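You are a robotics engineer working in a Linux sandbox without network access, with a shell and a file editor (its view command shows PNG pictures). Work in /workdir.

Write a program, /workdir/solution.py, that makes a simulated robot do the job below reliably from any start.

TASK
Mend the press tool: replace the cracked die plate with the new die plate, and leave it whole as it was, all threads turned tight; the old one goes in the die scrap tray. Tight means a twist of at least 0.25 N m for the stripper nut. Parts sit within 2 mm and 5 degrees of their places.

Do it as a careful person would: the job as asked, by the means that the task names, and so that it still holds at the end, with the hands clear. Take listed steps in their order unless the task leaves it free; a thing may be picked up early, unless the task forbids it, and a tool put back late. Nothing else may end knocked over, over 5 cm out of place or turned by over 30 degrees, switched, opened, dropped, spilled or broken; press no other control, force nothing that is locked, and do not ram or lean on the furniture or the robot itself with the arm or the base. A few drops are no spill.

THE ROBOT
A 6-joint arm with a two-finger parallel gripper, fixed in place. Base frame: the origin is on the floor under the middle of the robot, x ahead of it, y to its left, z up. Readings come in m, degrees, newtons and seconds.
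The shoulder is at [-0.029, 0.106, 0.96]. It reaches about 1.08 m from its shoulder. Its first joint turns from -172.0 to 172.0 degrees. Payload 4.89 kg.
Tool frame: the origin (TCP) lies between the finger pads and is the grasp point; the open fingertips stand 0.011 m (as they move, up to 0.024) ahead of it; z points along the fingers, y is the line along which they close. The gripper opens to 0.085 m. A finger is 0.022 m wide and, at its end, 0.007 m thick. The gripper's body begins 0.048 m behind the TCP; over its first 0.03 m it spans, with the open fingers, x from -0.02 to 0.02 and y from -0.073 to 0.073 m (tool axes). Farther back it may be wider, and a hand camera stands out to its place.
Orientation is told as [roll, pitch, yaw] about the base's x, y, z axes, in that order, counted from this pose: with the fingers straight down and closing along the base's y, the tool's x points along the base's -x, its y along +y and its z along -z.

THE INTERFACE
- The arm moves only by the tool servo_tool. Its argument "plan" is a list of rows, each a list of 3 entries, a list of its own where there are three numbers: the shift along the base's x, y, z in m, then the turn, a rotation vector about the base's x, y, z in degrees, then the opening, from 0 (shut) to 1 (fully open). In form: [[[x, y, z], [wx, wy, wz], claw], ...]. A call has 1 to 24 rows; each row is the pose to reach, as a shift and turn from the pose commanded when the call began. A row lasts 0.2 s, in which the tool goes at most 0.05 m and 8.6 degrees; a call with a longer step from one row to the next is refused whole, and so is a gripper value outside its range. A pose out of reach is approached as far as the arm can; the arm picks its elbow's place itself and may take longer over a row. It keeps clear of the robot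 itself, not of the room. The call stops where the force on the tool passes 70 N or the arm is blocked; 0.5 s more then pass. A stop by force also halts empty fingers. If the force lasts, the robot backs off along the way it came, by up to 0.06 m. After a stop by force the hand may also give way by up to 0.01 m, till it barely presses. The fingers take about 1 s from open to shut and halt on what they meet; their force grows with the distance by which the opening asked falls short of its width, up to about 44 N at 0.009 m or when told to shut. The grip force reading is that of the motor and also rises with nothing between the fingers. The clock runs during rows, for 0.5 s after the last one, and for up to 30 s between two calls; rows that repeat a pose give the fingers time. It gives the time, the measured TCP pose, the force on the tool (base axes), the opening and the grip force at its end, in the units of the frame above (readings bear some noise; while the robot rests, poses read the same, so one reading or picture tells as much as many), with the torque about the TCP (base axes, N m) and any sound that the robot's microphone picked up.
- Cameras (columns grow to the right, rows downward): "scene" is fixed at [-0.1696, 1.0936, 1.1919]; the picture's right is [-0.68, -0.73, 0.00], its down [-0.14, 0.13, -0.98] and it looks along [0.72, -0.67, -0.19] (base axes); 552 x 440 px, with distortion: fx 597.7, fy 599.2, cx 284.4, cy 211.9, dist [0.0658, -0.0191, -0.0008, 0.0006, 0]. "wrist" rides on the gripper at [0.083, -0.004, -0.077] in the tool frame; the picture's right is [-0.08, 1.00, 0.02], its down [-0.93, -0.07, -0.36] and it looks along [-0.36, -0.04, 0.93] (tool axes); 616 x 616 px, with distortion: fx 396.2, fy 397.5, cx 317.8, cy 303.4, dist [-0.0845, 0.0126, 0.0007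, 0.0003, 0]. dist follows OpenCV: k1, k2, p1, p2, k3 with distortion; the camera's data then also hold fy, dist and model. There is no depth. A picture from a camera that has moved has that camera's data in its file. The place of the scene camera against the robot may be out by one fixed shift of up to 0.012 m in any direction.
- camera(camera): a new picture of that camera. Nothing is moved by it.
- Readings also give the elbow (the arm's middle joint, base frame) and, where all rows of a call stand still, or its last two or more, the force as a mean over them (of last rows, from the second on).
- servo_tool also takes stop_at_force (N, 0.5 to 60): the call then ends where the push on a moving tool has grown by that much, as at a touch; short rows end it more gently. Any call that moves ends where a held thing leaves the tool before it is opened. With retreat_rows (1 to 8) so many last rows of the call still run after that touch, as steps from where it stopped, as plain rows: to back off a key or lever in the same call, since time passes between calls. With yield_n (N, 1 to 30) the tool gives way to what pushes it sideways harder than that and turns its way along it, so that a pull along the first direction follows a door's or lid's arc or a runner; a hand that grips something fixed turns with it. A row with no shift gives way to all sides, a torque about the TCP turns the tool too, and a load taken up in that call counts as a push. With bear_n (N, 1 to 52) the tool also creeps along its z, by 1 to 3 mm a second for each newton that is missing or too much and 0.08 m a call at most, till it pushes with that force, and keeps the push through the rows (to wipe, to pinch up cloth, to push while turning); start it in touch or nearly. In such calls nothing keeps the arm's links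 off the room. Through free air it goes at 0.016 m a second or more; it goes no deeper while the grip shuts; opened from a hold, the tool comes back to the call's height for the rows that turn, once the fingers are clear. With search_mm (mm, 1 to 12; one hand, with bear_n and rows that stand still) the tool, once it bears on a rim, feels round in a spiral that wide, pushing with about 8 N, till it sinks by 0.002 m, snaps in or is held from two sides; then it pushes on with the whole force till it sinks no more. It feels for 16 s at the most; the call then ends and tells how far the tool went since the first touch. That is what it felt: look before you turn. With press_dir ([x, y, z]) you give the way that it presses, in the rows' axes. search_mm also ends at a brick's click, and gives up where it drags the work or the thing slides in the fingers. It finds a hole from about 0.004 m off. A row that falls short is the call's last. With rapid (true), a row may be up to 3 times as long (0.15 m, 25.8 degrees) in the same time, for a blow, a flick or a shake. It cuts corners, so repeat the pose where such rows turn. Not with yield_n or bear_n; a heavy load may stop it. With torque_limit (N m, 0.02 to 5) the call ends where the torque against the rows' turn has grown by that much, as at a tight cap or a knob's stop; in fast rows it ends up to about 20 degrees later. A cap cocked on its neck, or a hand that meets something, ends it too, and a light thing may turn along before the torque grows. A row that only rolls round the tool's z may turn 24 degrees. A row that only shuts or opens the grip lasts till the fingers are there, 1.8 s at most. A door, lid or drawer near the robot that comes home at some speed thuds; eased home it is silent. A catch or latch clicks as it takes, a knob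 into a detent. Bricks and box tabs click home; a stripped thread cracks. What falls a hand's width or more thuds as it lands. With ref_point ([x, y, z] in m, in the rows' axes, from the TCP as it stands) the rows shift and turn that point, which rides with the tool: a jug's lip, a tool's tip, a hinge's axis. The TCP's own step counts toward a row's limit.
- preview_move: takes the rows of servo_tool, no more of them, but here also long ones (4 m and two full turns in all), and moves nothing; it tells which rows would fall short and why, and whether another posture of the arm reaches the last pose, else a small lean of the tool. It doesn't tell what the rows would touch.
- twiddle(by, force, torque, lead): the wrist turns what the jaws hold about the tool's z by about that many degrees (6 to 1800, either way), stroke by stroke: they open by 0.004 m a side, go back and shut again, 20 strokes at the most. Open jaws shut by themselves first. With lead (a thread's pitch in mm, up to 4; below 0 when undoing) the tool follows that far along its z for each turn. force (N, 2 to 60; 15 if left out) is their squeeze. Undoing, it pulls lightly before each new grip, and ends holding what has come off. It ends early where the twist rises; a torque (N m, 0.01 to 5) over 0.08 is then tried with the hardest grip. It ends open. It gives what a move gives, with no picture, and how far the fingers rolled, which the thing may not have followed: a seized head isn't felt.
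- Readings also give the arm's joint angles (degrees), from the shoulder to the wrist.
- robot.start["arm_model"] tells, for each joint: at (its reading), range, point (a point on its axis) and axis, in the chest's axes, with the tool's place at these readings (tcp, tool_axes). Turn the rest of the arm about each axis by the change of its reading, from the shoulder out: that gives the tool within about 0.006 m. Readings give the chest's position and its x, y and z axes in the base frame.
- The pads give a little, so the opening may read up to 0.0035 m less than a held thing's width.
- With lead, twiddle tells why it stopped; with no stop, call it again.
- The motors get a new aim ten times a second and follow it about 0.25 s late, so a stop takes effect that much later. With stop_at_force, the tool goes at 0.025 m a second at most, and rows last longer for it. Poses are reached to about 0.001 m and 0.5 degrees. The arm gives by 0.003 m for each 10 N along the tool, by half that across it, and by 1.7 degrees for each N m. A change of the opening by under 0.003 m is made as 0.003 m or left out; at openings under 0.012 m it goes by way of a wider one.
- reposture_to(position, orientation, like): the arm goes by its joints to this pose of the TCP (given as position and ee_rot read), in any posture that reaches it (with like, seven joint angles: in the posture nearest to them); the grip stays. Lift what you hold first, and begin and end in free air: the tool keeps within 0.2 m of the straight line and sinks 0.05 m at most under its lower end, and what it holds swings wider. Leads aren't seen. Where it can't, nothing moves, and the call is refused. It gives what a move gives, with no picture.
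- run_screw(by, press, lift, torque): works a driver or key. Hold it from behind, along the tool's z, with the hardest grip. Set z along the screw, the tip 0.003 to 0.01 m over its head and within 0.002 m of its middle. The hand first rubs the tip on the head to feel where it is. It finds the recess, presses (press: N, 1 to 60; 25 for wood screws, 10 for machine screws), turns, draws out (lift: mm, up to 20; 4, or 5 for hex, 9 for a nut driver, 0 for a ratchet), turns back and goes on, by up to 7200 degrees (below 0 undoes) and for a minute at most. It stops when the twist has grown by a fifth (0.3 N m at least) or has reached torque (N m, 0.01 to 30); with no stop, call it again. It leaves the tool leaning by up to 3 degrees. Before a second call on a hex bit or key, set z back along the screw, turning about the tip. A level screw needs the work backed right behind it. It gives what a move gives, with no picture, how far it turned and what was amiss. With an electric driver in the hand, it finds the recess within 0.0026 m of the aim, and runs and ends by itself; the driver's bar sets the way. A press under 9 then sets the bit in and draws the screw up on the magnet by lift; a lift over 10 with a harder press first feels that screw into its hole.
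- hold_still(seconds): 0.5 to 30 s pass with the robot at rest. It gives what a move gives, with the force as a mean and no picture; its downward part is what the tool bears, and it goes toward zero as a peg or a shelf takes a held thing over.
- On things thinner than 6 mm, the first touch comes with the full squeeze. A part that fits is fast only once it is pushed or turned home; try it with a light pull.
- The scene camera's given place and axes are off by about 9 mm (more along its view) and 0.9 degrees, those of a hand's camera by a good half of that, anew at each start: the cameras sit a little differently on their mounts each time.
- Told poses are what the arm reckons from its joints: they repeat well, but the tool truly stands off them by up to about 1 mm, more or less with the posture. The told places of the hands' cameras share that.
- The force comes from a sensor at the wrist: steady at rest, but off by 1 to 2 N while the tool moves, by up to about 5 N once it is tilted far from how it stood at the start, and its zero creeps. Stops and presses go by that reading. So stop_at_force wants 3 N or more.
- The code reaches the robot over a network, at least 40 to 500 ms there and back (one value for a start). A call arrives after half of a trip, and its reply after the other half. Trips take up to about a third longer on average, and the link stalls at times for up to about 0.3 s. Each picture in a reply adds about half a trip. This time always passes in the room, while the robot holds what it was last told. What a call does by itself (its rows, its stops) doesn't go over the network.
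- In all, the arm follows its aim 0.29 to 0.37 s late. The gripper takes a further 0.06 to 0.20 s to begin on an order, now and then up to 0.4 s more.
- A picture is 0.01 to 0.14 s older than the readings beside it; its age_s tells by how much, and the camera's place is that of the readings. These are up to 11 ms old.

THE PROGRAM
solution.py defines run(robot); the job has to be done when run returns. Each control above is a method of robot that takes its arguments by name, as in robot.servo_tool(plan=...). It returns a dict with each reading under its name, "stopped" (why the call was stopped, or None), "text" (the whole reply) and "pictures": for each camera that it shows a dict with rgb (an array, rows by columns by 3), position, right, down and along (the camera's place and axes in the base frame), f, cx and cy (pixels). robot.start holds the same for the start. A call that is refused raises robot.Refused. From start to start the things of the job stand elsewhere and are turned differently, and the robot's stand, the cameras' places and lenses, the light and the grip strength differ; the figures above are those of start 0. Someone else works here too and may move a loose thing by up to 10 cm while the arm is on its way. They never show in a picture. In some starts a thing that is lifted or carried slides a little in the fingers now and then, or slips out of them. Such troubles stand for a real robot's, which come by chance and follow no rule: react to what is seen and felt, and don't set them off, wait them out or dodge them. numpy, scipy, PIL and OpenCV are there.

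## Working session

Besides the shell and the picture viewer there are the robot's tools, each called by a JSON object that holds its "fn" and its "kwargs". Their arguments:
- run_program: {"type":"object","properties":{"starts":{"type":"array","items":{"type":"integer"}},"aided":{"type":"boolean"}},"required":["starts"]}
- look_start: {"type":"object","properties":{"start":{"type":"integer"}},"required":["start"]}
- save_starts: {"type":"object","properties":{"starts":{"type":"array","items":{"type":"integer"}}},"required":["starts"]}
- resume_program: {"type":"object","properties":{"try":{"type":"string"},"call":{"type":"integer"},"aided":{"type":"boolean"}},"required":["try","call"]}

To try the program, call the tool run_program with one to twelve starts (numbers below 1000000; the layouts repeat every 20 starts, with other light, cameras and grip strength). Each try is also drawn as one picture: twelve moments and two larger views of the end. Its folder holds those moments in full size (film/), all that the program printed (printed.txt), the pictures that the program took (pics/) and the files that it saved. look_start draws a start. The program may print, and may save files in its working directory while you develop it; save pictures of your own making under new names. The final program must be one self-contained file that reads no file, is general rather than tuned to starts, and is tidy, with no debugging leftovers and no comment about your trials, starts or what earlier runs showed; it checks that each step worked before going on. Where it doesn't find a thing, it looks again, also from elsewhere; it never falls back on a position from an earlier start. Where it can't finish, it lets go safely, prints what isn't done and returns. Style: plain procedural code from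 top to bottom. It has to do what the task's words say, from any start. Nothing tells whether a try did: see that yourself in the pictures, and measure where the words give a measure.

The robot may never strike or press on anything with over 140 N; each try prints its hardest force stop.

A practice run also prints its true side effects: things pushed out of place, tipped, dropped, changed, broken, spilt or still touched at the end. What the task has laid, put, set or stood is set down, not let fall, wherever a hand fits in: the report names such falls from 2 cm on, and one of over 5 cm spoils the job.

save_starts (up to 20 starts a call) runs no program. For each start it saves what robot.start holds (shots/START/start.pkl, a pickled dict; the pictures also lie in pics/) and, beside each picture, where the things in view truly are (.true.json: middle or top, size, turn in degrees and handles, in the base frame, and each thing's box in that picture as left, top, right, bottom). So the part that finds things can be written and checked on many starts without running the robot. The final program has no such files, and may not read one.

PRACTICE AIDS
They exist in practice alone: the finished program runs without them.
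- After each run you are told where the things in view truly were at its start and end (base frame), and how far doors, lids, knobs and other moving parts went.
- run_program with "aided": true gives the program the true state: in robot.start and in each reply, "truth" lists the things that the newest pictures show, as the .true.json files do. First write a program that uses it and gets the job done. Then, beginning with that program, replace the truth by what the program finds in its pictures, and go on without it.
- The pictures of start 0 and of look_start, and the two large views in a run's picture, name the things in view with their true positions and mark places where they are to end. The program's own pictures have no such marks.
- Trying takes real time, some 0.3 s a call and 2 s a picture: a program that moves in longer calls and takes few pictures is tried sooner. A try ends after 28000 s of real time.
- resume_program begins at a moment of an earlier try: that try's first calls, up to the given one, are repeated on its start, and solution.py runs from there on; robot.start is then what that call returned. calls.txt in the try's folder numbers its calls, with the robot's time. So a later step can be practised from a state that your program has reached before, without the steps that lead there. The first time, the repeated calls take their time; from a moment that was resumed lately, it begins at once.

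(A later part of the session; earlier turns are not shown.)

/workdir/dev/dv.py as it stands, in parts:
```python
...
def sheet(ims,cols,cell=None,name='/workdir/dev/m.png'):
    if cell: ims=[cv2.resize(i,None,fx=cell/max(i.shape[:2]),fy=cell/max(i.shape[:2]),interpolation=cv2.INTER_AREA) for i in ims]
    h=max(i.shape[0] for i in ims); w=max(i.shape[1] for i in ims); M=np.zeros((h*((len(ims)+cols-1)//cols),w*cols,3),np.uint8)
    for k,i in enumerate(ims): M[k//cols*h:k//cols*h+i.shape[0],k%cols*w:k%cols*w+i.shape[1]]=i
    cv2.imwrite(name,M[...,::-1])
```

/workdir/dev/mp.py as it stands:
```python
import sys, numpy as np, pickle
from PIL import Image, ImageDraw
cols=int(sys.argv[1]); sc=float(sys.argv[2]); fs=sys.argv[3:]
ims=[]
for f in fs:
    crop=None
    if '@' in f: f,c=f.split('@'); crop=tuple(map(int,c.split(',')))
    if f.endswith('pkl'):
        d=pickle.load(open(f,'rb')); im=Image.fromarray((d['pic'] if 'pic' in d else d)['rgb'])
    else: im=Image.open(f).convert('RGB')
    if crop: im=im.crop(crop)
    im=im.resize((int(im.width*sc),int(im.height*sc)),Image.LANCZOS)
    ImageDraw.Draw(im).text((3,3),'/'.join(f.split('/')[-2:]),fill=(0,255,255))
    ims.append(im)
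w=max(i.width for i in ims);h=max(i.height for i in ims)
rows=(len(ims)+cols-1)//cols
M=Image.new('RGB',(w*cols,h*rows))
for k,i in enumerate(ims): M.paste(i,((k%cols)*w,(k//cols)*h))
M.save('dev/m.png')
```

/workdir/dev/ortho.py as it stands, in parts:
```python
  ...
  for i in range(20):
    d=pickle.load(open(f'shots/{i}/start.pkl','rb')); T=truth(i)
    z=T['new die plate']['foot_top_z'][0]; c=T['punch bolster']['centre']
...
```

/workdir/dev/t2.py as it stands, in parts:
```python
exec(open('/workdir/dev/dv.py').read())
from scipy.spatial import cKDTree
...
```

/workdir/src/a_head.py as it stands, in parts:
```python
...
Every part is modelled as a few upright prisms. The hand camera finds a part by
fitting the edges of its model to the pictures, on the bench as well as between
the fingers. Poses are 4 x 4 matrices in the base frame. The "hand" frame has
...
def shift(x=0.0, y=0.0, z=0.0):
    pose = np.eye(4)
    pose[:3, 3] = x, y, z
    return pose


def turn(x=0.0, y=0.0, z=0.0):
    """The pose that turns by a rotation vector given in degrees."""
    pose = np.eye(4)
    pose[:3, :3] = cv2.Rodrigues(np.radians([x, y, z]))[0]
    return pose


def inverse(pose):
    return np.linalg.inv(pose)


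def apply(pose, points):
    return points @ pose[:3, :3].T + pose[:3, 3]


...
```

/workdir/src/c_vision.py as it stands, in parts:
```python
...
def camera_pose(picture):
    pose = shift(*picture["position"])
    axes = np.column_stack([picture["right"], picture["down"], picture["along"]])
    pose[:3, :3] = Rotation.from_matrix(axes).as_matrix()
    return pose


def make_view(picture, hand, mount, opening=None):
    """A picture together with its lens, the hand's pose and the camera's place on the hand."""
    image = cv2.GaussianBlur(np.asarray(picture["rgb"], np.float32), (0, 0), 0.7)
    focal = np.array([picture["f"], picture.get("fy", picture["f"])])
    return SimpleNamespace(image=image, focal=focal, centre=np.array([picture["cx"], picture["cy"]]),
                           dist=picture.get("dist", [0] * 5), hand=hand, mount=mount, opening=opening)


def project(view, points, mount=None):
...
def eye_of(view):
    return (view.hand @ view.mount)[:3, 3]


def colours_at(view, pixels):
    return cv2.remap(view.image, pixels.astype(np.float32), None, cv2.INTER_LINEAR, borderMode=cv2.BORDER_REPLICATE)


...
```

View /workdir/dev/m.png

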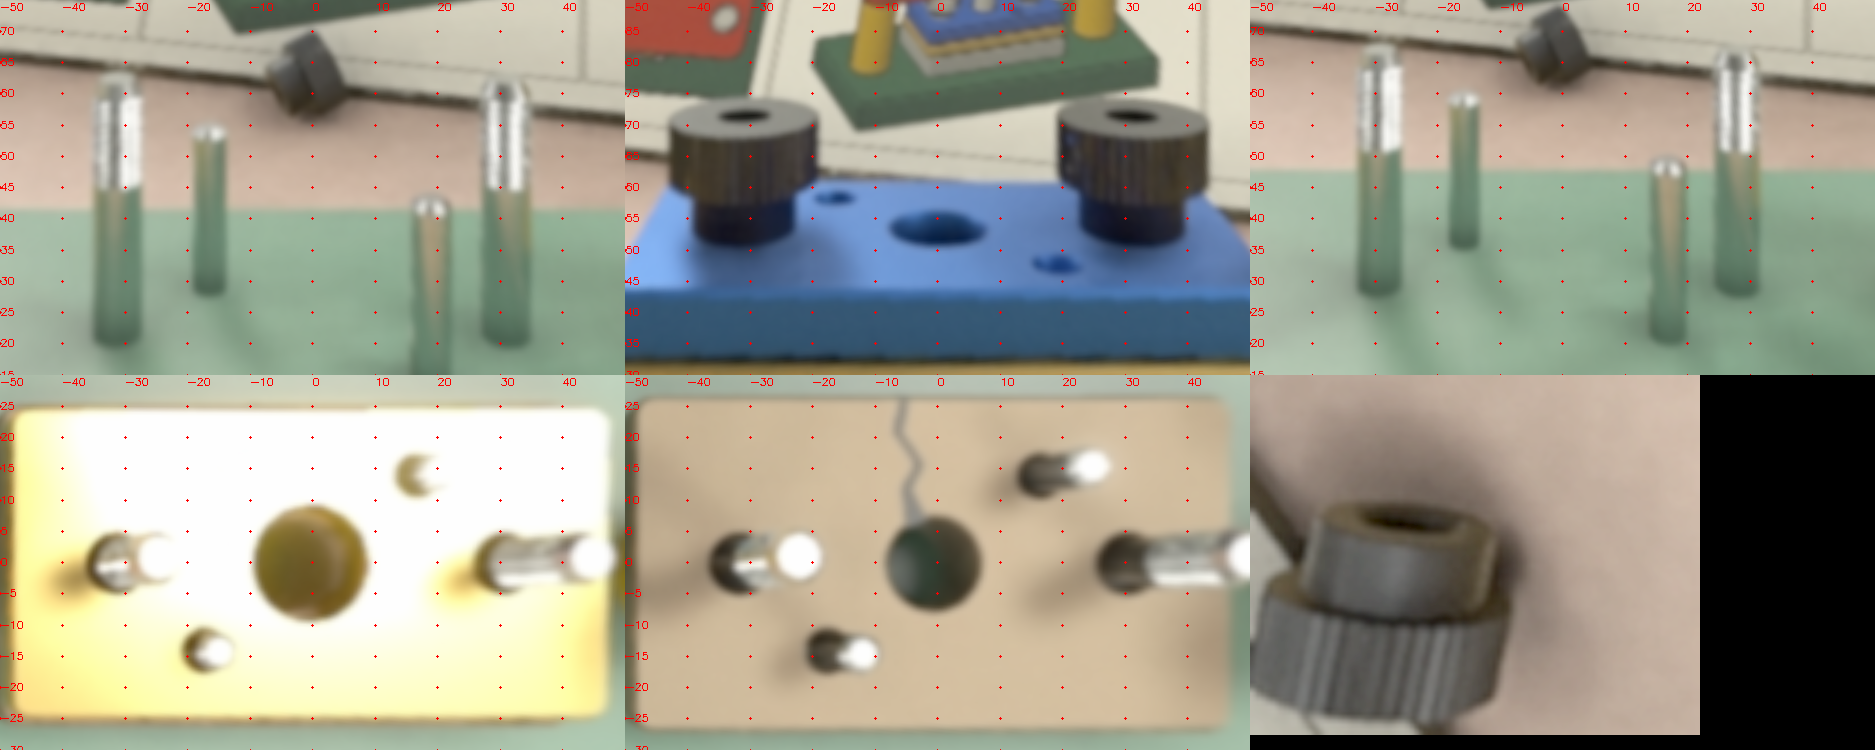

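```bash
cd /workdir; sed -i "s/^    if f.endswith('pkl'):/    import glob; f=sorted(glob.glob(f))[0]\n    if f.endswith('pkl'):/" dev/mp.py; python3 dev/mp.py 3 0.8 runs/005_start{2,12}/my_13*.pkl runs/005_start4/my_13*.pkl runs/005_start{2,12,4}/my_03*.pkl@0,150,616,550 && echo ok
```

```text
ok
```

View /workdir/dev/m.png

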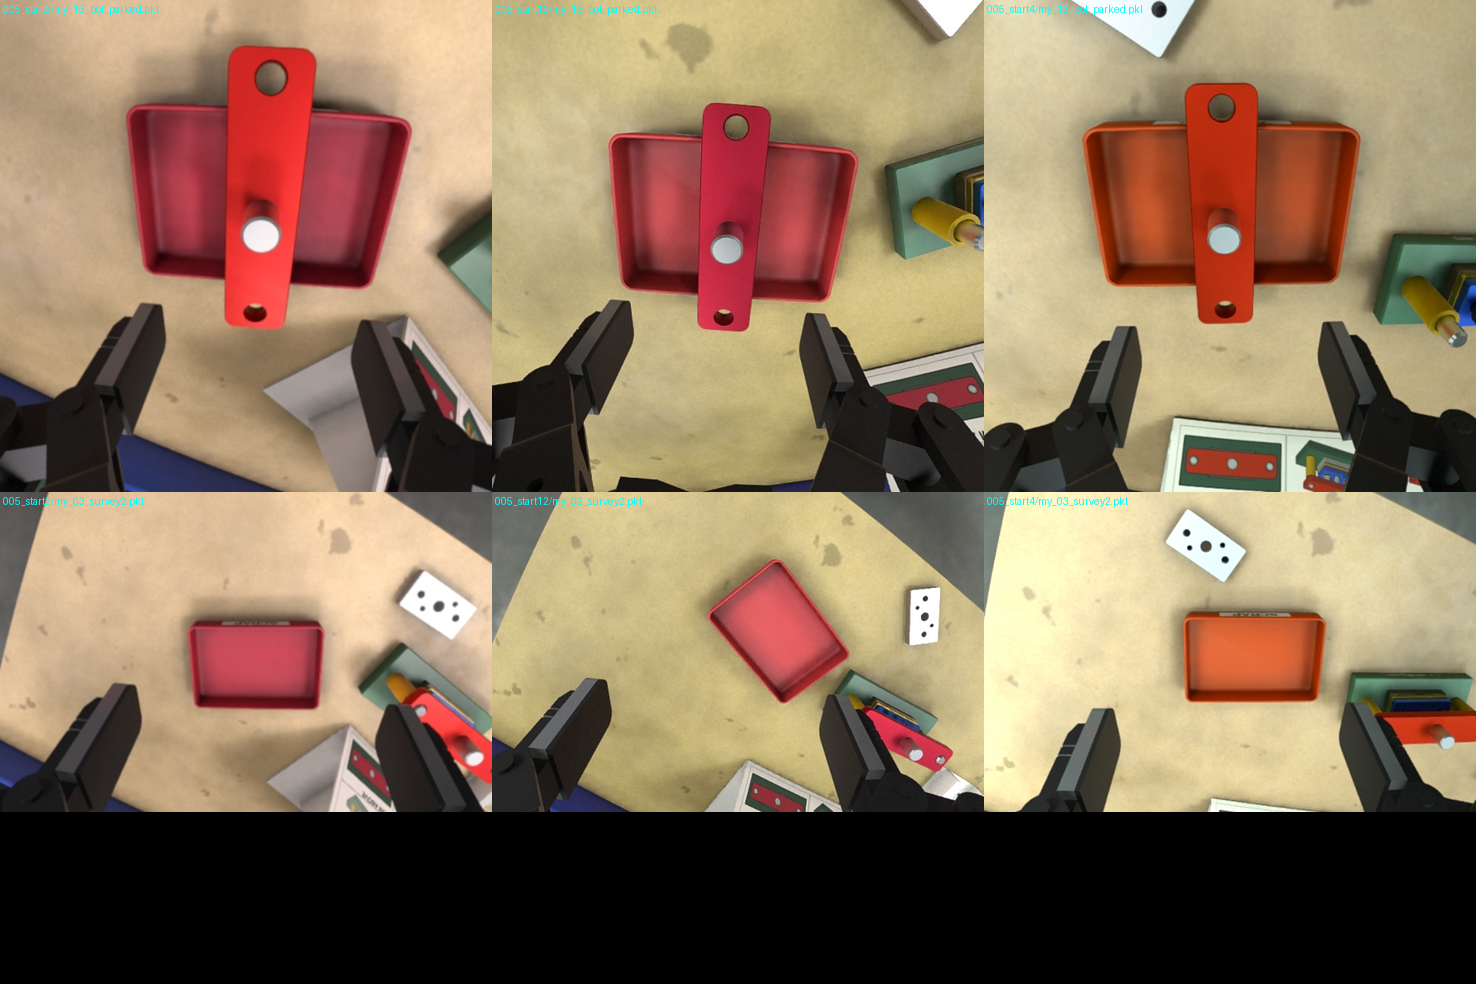

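```bash
cd /workdir; cat > dev/t4.py <<'EOF'
exec(open('/workdir/dev/dv.py').read())
ims=[]
for i in (7,13,0,3):
    d=pickle.load(open(f'shots/{i}/start.pkl','rb')); c=d['pictures']['scene']
    v=make_view(c,np.eye(4),camera_pose(c)); H=shift(*d['position'])
    e=eye_of(v)-H[:3,3]; F=H@turn(z=0 if abs(e[1])>abs(e[0]) else 90)@turn(x=90)
    res=.5; X,Y=np.meshgrid(np.arange(-130,90,res),np.arange(150,-40,-res)); P=np.stack([X,Y,X*0],-1)*.001
    im=colours_at(v,project(v,apply(F,P))); im=(255*(im/255)**.5).astype(np.uint8)
    for x in range(-120,90,20):
        cv2.putText(im,str(x),(int((x+130)/res)-10,10),0,.35,(255,0,0))
        for y in range(-20,150,20):
            cv2.circle(im,(int((x+130)/res),int((150-y)/res)),1,(255,0,0),-1); cv2.putText(im,str(y),(0,int((150-y)/res)+3),0,.35,(255,0,0))
    q=apply(inverse(F),d['pictures']['wrist']['position'])*1000; cv2.circle(im,(int((q[0]+130)/res),int((150-q[1])/res)),3,(0,255,0),-1)
    ims.append(im); print(e)
sheet(ims,4)
EOF
python3 dev/t4.py
```

```text
[-0.15  0.45  0.02]
[-0.18  0.4   0.09]
[-0.51  0.68  0.05]
[-0.84 -0.62  0.19]
```

View /workdir/dev/m.png

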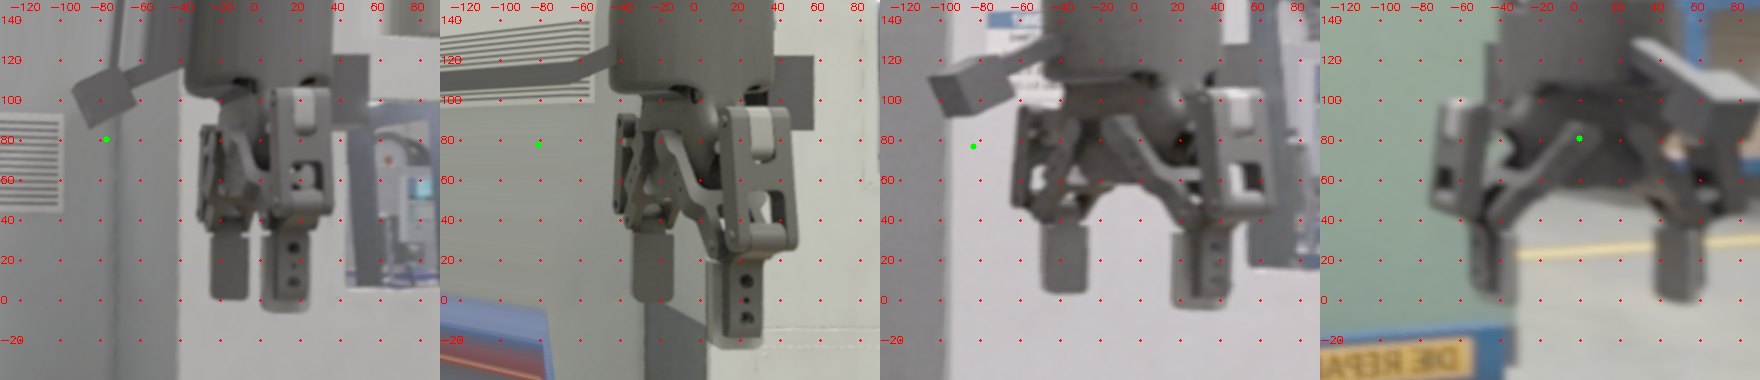

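```bash
cd /workdir && ls . src dev runs && cat src/a_head.py src/b_shapes.py
```

```text
.:
dev
pics
runs
shots
solution.py
src
start0

dev:
allS0.png
allS1.png
allW0.png
allW1.png
cal0.pkl
dv.py
lib0.py
m.png
mont.py
mp.py
ortho.py
t1.py
t2.py
t3.py
t4.py

runs:
002_start0
003_start0
004_start0
005_start1
005_start10
005_start11
005_start12
005_start2
005_start3
005_start4
005_start5
005_start6
005_start7
005_start8
005_start9

src:
a_head.py
b_shapes.py
c_vision.py
"""Mend the press tool: take it apart, swap the die plate and build it up again.

Every part is modelled as a few upright prisms. The hand camera finds a part by
fitting the edges of its model to the pictures, on the bench as well as between
the fingers. Poses are 4 x 4 matrices in the base frame. The "hand" frame has
its origin at the TCP, z up along the fingers, y along their closing line and x
pointing away from the camera.
"""
from functools import lru_cache
from types import SimpleNamespace

import cv2
import numpy as np
from scipy import ndimage
from scipy.spatial.transform import Rotation

MM = 0.001


# ---------------------------------------------------------------- poses

def shift(x=0.0, y=0.0, z=0.0):
    pose = np.eye(4)
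    pose[:3, 3] = x, y, z
    return pose


def turn(x=0.0, y=0.0, z=0.0):
    """The pose that turns by a rotation vector given in degrees."""
    pose = np.eye(4)
    pose[:3, :3] = cv2.Rodrigues(np.radians([x, y, z]))[0]
    return pose


def inverse(pose):
    return np.linalg.inv(pose)


def apply(pose, points):
    return points @ pose[:3, :3].T + pose[:3, 3]


def placed(pose, point):
    """The same orientation at another point."""
    pose = pose.copy()
    pose[:3, 3] = point
    return pose


def at_height(pose, z):
    return placed(pose, [pose[0, 3], pose[1, 3], z])


def wrap(angle, period=360.0):
    return (angle + period / 2) % period - period / 2


def yaw_of(pose):
    """The heading, taken from the y axis so that it holds under any pitch."""
    return np.degrees(np.arctan2(-pose[0, 1], pose[1, 1]))


def tilt_of(pose):
    return np.degrees(np.arccos(np.clip(pose[2, 2], -1, 1)))


def levelled(pose):
    return placed(turn(z=yaw_of(pose)), pose[:3, 3])


def turn_between(start, goal):
    return Rotation.from_matrix(goal[:3, :3] @ start[:3, :3].T).as_rotvec(degrees=True)


def gap(a, b):
    """The level distance between two poses."""
    return np.linalg.norm(a[:2, 3] - b[:2, 3])


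# ---------------------------------------------------------------- shapes

def block(length, width, corner, bottom, top, x=0, y=0, holes=()):
    """An upright prism with rounded corners; holes are (x, y, diameter). All in mm."""
    sizes = tuple(MM * v for v in (x, y, length / 2, width / 2, corner, bottom, top))
    return sizes + (tuple((MM * hx, MM * hy, MM * d / 2) for hx, hy, d in holes),)


def rod(diameter, bottom, top, x=0, y=0, holes=()):
    return block(diameter, diameter, diameter / 2, bottom, top, x, y, holes)


def plate(width, thickness, bore):
    holes = ((0, 0, bore), (31, 0, 10), (-31, 0, 10), (17, 14, 7.6), (-17, -14, 7.6))
    return (block(96, width, 3, 0, thickness, holes=holes),)


def moved(solids, x, z):
    return tuple((s[0] + x,) + s[1:5] + (s[5] + z, s[6] + z, tuple((hx + x, hy, r) for hx, hy, r in s[7]))
                 for s in solids)


# The parts at their nominal size; the true scale is measured. The first solid is the one to grip.
SHOE = (block(204, 92, 2, 0, 22),
        rod(26, 22, 76, 78), rod(26, 22, 76, -78),
        rod(16, 76, 96, 78), rod(16, 76, 96, -78), rod(12, 97.9, 98, 78), rod(12, 97.9, 98, -78))
PINS = (rod(8, 22, 66, 31), rod(8, 22, 66, -31), rod(6, 22, 50, 17, 14), rod(6, 22, 50, -17, -14))
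DIE, GUIDE, STRIPPER = plate(54, 14, 15), plate(50, 8, 18), plate(46, 10, 15)
NUT = (rod(24, 6, 18, holes=((0, 0, 9),)), rod(16, 0, 6, holes=((0, 0, 9),)))
BOLSTER = (block(186, 46, 8, 0, 18, holes=((78, 0, 17.6), (-78, 0, 17.6))), rod(20, 18, 49), rod(13, -27, 0))
TRAY = (block(181, 128, 12, 34.9, 35), block(175, 122, 9, 34.9, 35))


@lru_cache(maxsize=None)
def contour(x, y, half_x, half_y, corner, spacing):
    """Points round a rounded rectangle, with their outward normals."""
    points, normals = [], []
    inner = np.array([half_x - corner, half_y - corner])
    centres = inner * [[1, 1], [-1, 1], [-1, -1], [1, -1], [1, 1]]
    steps = max(3, int(round(1.57 * corner / spacing)))
    for k in range(4):
        angles = (k + (np.arange(steps) + 0.5) / steps) * np.pi / 2
        arc = np.c_[np.cos(angles), np.sin(angles)]
        side = centres[k + 1] - centres[k]
        count = int(round(np.linalg.norm(side) / spacing / 1.5))
        outward = np.array([np.cos((k + 1) * np.pi / 2), np.sin((k + 1) * np.pi / 2)])
        along = np.outer((np.arange(count) + 0.5) / max(count, 1), side)
        points += [centres[k] + corner * arc, centres[k] + corner * outward + along]
        normals += [arc, np.tile(outward, (count, 1))]
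    return np.vstack(points) + [x, y], np.vstack(normals)


def side_distance(solid, points):
    """How far points lie outside a prism's side wall (negative inside)."""
    q = np.abs(points[..., :2] - solid[:2]) - (np.array(solid[2:4]) - solid[4])
    return np.linalg.norm(np.maximum(q, 0), axis=-1) + np.minimum(q.max(axis=-1), 0) - solid[4]


def hidden_by(solids, eye, points):
    """Which points the solids hide from the eye."""
    hidden = np.zeros(len(points), bool)
    rays = eye - points
    rays[np.abs(rays) < 1e-9] = 1e-9
    for solid in solids:
        x, y, half_x, half_y, _, bottom, top = solid[:7]
        if top - bottom < MM:
            continue
        a = ([x - half_x, y - half_y, bottom + 0.2 * MM] - points) / rays
        b = ([x + half_x, y + half_y, top - 0.2 * MM] - points) / rays
        enter = np.maximum(np.minimum(a, b).max(axis=1), 0)
        leave = np.minimum(np.maximum(a, b).min(axis=1), 1)
        hit = np.flatnonzero(enter < leave)
        steps = np.linspace(enter[hit], leave[hit], 7)[..., None]
        hidden[hit] |= (side_distance(solid, points[hit] + steps * rays[hit]) < -0.3 * MM).any(axis=0)
    return hidden


def edges_of(solids, eye, spacing):
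    """Points and directions of the edges and outlines that the eye sees of the solids."""
    points, tangents = [], []

    def add_ring(flat, normals, z):
        points.append(np.c_[flat, np.full(len(flat), z)])
        tangents.append(np.c_[-normals[:, 1], normals[:, 0], np.zeros(len(flat))])

    for solid in solids:
        bottom, top, holes = solid[5:]
        flat, normals = contour(*solid[:5], spacing)
        facing = ((eye[:2] - flat) * normals).sum(axis=1)
        ends = ((top, eye[2] > top), (bottom, eye[2] < bottom))
        for z, face_seen in ends if top - bottom > MM else ends[:1]:
            keep = (facing > 0) | face_seen
            add_ring(flat[keep], normals[keep], z)
            for x, y, radius in holes if face_seen else ():
                add_ring(*contour(x, y, radius, radius, radius, 0.7 * spacing), z)
        heights = np.arange(bottom + spacing / 2, top, spacing)
        for k in np.flatnonzero(facing * np.roll(facing, 1) < 0):
            share = facing[k] / (facing[k] - facing[k - 1])
            normal = normals[k] + share * (normals[k - 1] - normals[k])
            bulge = solid[4] * normal * (1 / np.linalg.norm(normal) - 1)
            graze = flat[k] + share * (flat[k - 1] - flat[k]) + bulge
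            points.append(np.c_[np.tile(graze, (len(heights), 1)), heights])
            tangents.append(np.tile([0.0, 0.0, 1.0], (len(heights), 1)))
    points, tangents = np.vstack(points), np.vstack(tangents)
    seen = ~hidden_by(solids, eye, points)
    return points[seen], tangents[seen]


def tip_length(opening):
    """How far the fingertips stand ahead of the TCP."""
    return np.interp(opening, [0.024, 0.037, 0.05, 0.065, 0.075, 0.085],
                     [0.024, 0.023, 0.021, 0.0178, 0.0148, 0.011])


def finger_solids(opening, spare=0.0):
    """The fingers with their links, in the hand frame, grown by spare mm."""
    half, tip = opening / MM / 2, tip_length(opening) / MM
    layers = ((22, 0, 8, -tip, 12 - tip), (22, 0, 14, 12 - tip, 34 - tip), (38, -2, 42, 34 - tip, 60))
    return tuple(block(length + 2 * spare, outer - inner + 2 * spare, 1, bottom - spare, top,
                       y=side * (half + (inner + outer) / 2))
                 for length, inner, outer, bottom, top in layers for side in (1, -1))


def new_part(name, kind, solids, pose=None, size=1.0):
    return SimpleNamespace(name=name, kind=kind, solids=solids, pose=pose, size=np.ones(3) * size)


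def frame_of(part, pose=None):
    """The map from a part's nominal model into the base frame."""
    return (part.pose if pose is None else pose) @ np.diag([*part.size, 1.0])
```

```bash
cd /workdir && cat src/c_vision.py dev/dv.py dev/mp.py
```

```text
# ---------------------------------------------------------------- pictures

def camera_pose(picture):
    pose = shift(*picture["position"])
    axes = np.column_stack([picture["right"], picture["down"], picture["along"]])
    pose[:3, :3] = Rotation.from_matrix(axes).as_matrix()
    return pose


def make_view(picture, hand, mount, opening=None):
    """A picture together with its lens, the hand's pose and the camera's place on the hand."""
    image = cv2.GaussianBlur(np.asarray(picture["rgb"], np.float32), (0, 0), 0.7)
    focal = np.array([picture["f"], picture.get("fy", picture["f"])])
    return SimpleNamespace(image=image, focal=focal, centre=np.array([picture["cx"], picture["cy"]]),
                           dist=picture.get("dist", [0] * 5), hand=hand, mount=mount, opening=opening)


def project(view, points, mount=None):
    local = apply(inverse(view.hand @ (view.mount if mount is None else mount)), points)
    depth = np.maximum(local[..., 2], 1e-3)
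    x, y = local[..., 0] / depth, local[..., 1] / depth
    k1, k2, p1, p2, k3 = view.dist
    r = np.minimum(x * x + y * y, 2.2)
    radial = 1 + r * (k1 + r * (k2 + r * k3))
    x, y = np.clip(x, -9, 9), np.clip(y, -9, 9)
    bent = (x * radial + 2 * p1 * x * y + p2 * (r + 2 * x * x), y * radial + p1 * (r + 2 * y * y) + 2 * p2 * x * y)
    return np.stack(bent, axis=-1) * view.focal + view.centre


def eye_of(view):
    return (view.hand @ view.mount)[:3, 3]


def colours_at(view, pixels):
    return cv2.remap(view.image, pixels.astype(np.float32), None, cv2.INTER_LINEAR, borderMode=cv2.BORDER_REPLICATE)


def in_sight(view, points, others=(), spare=1.0):
    """Which points are in the picture and hidden neither by the fingers nor by other parts."""
    pixels = project(view, points)
    seen = ((pixels > 3) & (pixels < np.array(view.image.shape[1::-1]) - 4)).all(axis=1)
    screens = [(part.solids, frame_of(part)) for part in others]
    if view.opening is not None:
        screens.append((finger_solids(view.opening, spare), view.hand))
    for solids, frame in screens:
        back = inverse(frame)
        seen[seen] = ~hidden_by(solids, apply(back, eye_of(view)), apply(back, points[seen]))
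    return seen


def match_edges(view, part, others, reach):
    """Look for the part's edges within reach pixels of where its pose puts them."""
    frame = frame_of(part)
    eye = apply(inverse(frame), eye_of(view))
    spacing = (1.5 if part.kind == "nut" else 3) * MM
    points, tangents = edges_of(part.solids, eye, spacing)
    total = len(points)
    seen = in_sight(view, apply(frame, points), others)
    if seen.sum() < 12:
        return None
    points, tangents = points[seen], tangents[seen]
    pixels = project(view, apply(frame, points))
    along = project(view, apply(frame, points + 0.1 * MM * tangents)) - pixels
    along /= np.linalg.norm(along, axis=1, keepdims=True) + 1e-12
    normals = along[:, ::-1] * [1, -1]
    offsets = np.arange(-reach - 1.5, reach + 1.6, 0.5)
    probes = pixels[:, None] + offsets[:, None] * normals[:, None]
    left, middle, right = (colours_at(view, probes + k * along[:, None]) for k in (-1, 0, 1))
    profile = (left + middle + right) / 3
    slope = np.linalg.norm(profile[:, 4:] - profile[:, :-4], axis=2) / 2
    askew = np.linalg.norm(right - left, axis=2)[:, 3:-3] / 2
    before, here, after = slope[:, :-2], slope[:, 1:-1], slope[:, 2:]
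    peak = (here >= before) & (here > after) & (here > 2.5) & (here > 1.5 * askew)
    where = offsets[3:-3] + 0.25 * (before - after) / np.minimum(before - 2 * here + after, -1e-6)
    merit = np.where(peak, np.sqrt(here) * np.exp(-(offsets[3:-3] / reach) ** 2), 0)
    best = np.arange(len(points)), merit.argmax(axis=1)
    strength = np.where(merit[best] > 0, here[best], 0)
    offset = np.where(strength > 0, where[best], 0)
    return SimpleNamespace(view=view, points=points, normals=normals, offset=offset, share=len(points) / total,
                           targets=pixels + offset[:, None] * normals, trust=np.minimum(strength / 8, 1))


def freedom(move=(0, 0, 0), lean=(0, 0, 0), stretch=0.0, scale=0.0, camera=(0, 0, 0, 0, 0, 0)):
    """How far a fit may change the pose (mm, degrees), the size and the camera's mount."""
    return np.array([*move, *lean, stretch, stretch, stretch, scale, *camera], float)


def small_motion(values):
    return shift(*(MM * values[:3])) @ turn(*values[3:6])


def fit(views, part, free, others=(), reaches=(8, 5, 3, 2, 2)):
    """Move the part until its edges lie on those of the pictures; returns the share that do."""
    pose, size, mount = part.pose, part.size, views[0].mount
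    active = np.flatnonzero(free)

    def unpack(weights):
        values = np.zeros(len(free))
        values[active] = weights * free[active]
        return pose @ small_motion(values), size * (1 + values[6:9] + values[9]), mount @ small_motion(values[10:])

    def errors(weights, matches):
        new_pose, new_size, new_mount = unpack(weights)
        return np.concatenate([((project(m.view, apply(new_pose, m.points * new_size), new_mount) - m.targets)
                                * m.normals).sum(axis=1) for m in matches])

    weights = np.zeros(len(active))
    for reach in reaches:
        matches = [m for m in (match_edges(view, part, others, reach) for view in views) if m]
        if not matches:
            return 0.0
        trust = np.concatenate([m.trust for m in matches])
        error = errors(weights, matches)
        slopes = np.column_stack([(errors(weights + d, matches) - error) / 1e-3 for d in 1e-3 * np.eye(len(active))])
        step = np.zeros(len(active))
        for width in (1.0, 0.6, 0.4, 0.25, 0.25):
            weighted = slopes.T * trust / (1 + ((error + slopes @ step) / (width * reach)) ** 2) ** 2 / reach
            step = -np.linalg.solve(weighted @ slopes + np.eye(len(active)), weighted @ error + weights)
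        weights += step
        part.pose, part.size, new_mount = unpack(weights)
        for view in views:
            view.mount = new_mount
    return agreement(views, part, others)


def agreement(views, part, others=()):
    """The share of the part's edges that the pictures show at their places."""
    matches = [m for m in (match_edges(view, part, others, 2) for view in views) if m]
    if not matches or max(m.share for m in matches) < 0.35:
        return 0.0
    return float(np.concatenate([m.trust * (np.abs(m.offset) < 1.2) for m in matches]).mean())


import glob,pickle,sys
for f in sorted(glob.glob('/workdir/src/*.py')): exec(compile(open(f).read(),f,'exec'))
np.set_printoptions(precision=2,suppress=True,linewidth=200)
def V(d,mount=None):
    if isinstance(d,str): d=pickle.load(open(glob.glob(d)[0],'rb'))
    H=shift(*d['p']); H[:3,:3]=d['R']
    m=inverse(H)@camera_pose(d['pic'])
    v=make_view(d['pic'],H,m,d['o']); v.truth=d['truth']; v.tag=d['tag']; v.told=camera_pose(d['pic']); v.rgb=d['pic']['rgb']
    return v
def unify(vs):
    m=vs[0].mount
    for v in vs: v.hand=v.told@inverse(m); v.mount=m
    return m
def draw(v,parts,k=2,others=(),crop=True):
    im=cv2.resize(np.clip(v.image,0,255).astype(np.uint8),None,fx=k,fy=k,interpolation=cv2.INTER_CUBIC); al=[]
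    for p in parts:
        m=match_edges(v,p,others,2)
        if not m: continue
        px=project(v,apply(frame_of(p),m.points)); al.append(px)
        for q,t,o in zip(px,m.trust,m.offset):
            cv2.circle(im,tuple(np.round(((q+.5)*k-.5)*16).astype(int)),16,(0,255,0) if t>.5 and abs(o)<1.2 else (255,0,255),-1,cv2.LINE_AA,4)
    if crop and al:
        al=np.vstack(al); a=np.maximum((al.min(0)-15)*k,0).astype(int); b=((al.max(0)+15)*k).astype(int); im=im[a[1]:b[1],a[0]:b[0]]
    return im
def sheet(ims,cols,cell=None,name='/workdir/dev/m.png'):
    if cell: ims=[cv2.resize(i,None,fx=cell/max(i.shape[:2]),fy=cell/max(i.shape[:2]),interpolation=cv2.INTER_AREA) for i in ims]
    h=max(i.shape[0] for i in ims); w=max(i.shape[1] for i in ims); M=np.zeros((h*((len(ims)+cols-1)//cols),w*cols,3),np.uint8)
    for k,i in enumerate(ims): M[k//cols*h:k//cols*h+i.shape[0],k%cols*w:k%cols*w+i.shape[1]]=i
    cv2.imwrite(name,M[...,::-1])
import sys, numpy as np, pickle
from PIL import Image, ImageDraw
cols=int(sys.argv[1]); sc=float(sys.argv[2]); fs=sys.argv[3:]
ims=[]
for f in fs:
    crop=None
    if '@' in f: f,c=f.split('@'); crop=tuple(map(int,c.split(',')))
    import glob; f=sorted(glob.glob(f))[0]
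    if f.endswith('pkl'):
        d=pickle.load(open(f,'rb')); im=Image.fromarray((d['pic'] if 'pic' in d else d)['rgb'])
    else: im=Image.open(f).convert('RGB')
    if crop: im=im.crop(crop)
    im=im.resize((int(im.width*sc),int(im.height*sc)),Image.LANCZOS)
    ImageDraw.Draw(im).text((3,3),'/'.join(f.split('/')[-2:]),fill=(0,255,255))
    ims.append(im)
w=max(i.width for i in ims);h=max(i.height for i in ims)
rows=(len(ims)+cols-1)//cols
M=Image.new('RGB',(w*cols,h*rows))
for k,i in enumerate(ims): M.paste(i,((k%cols)*w,(k//cols)*h))
M.save('dev/m.png')
```

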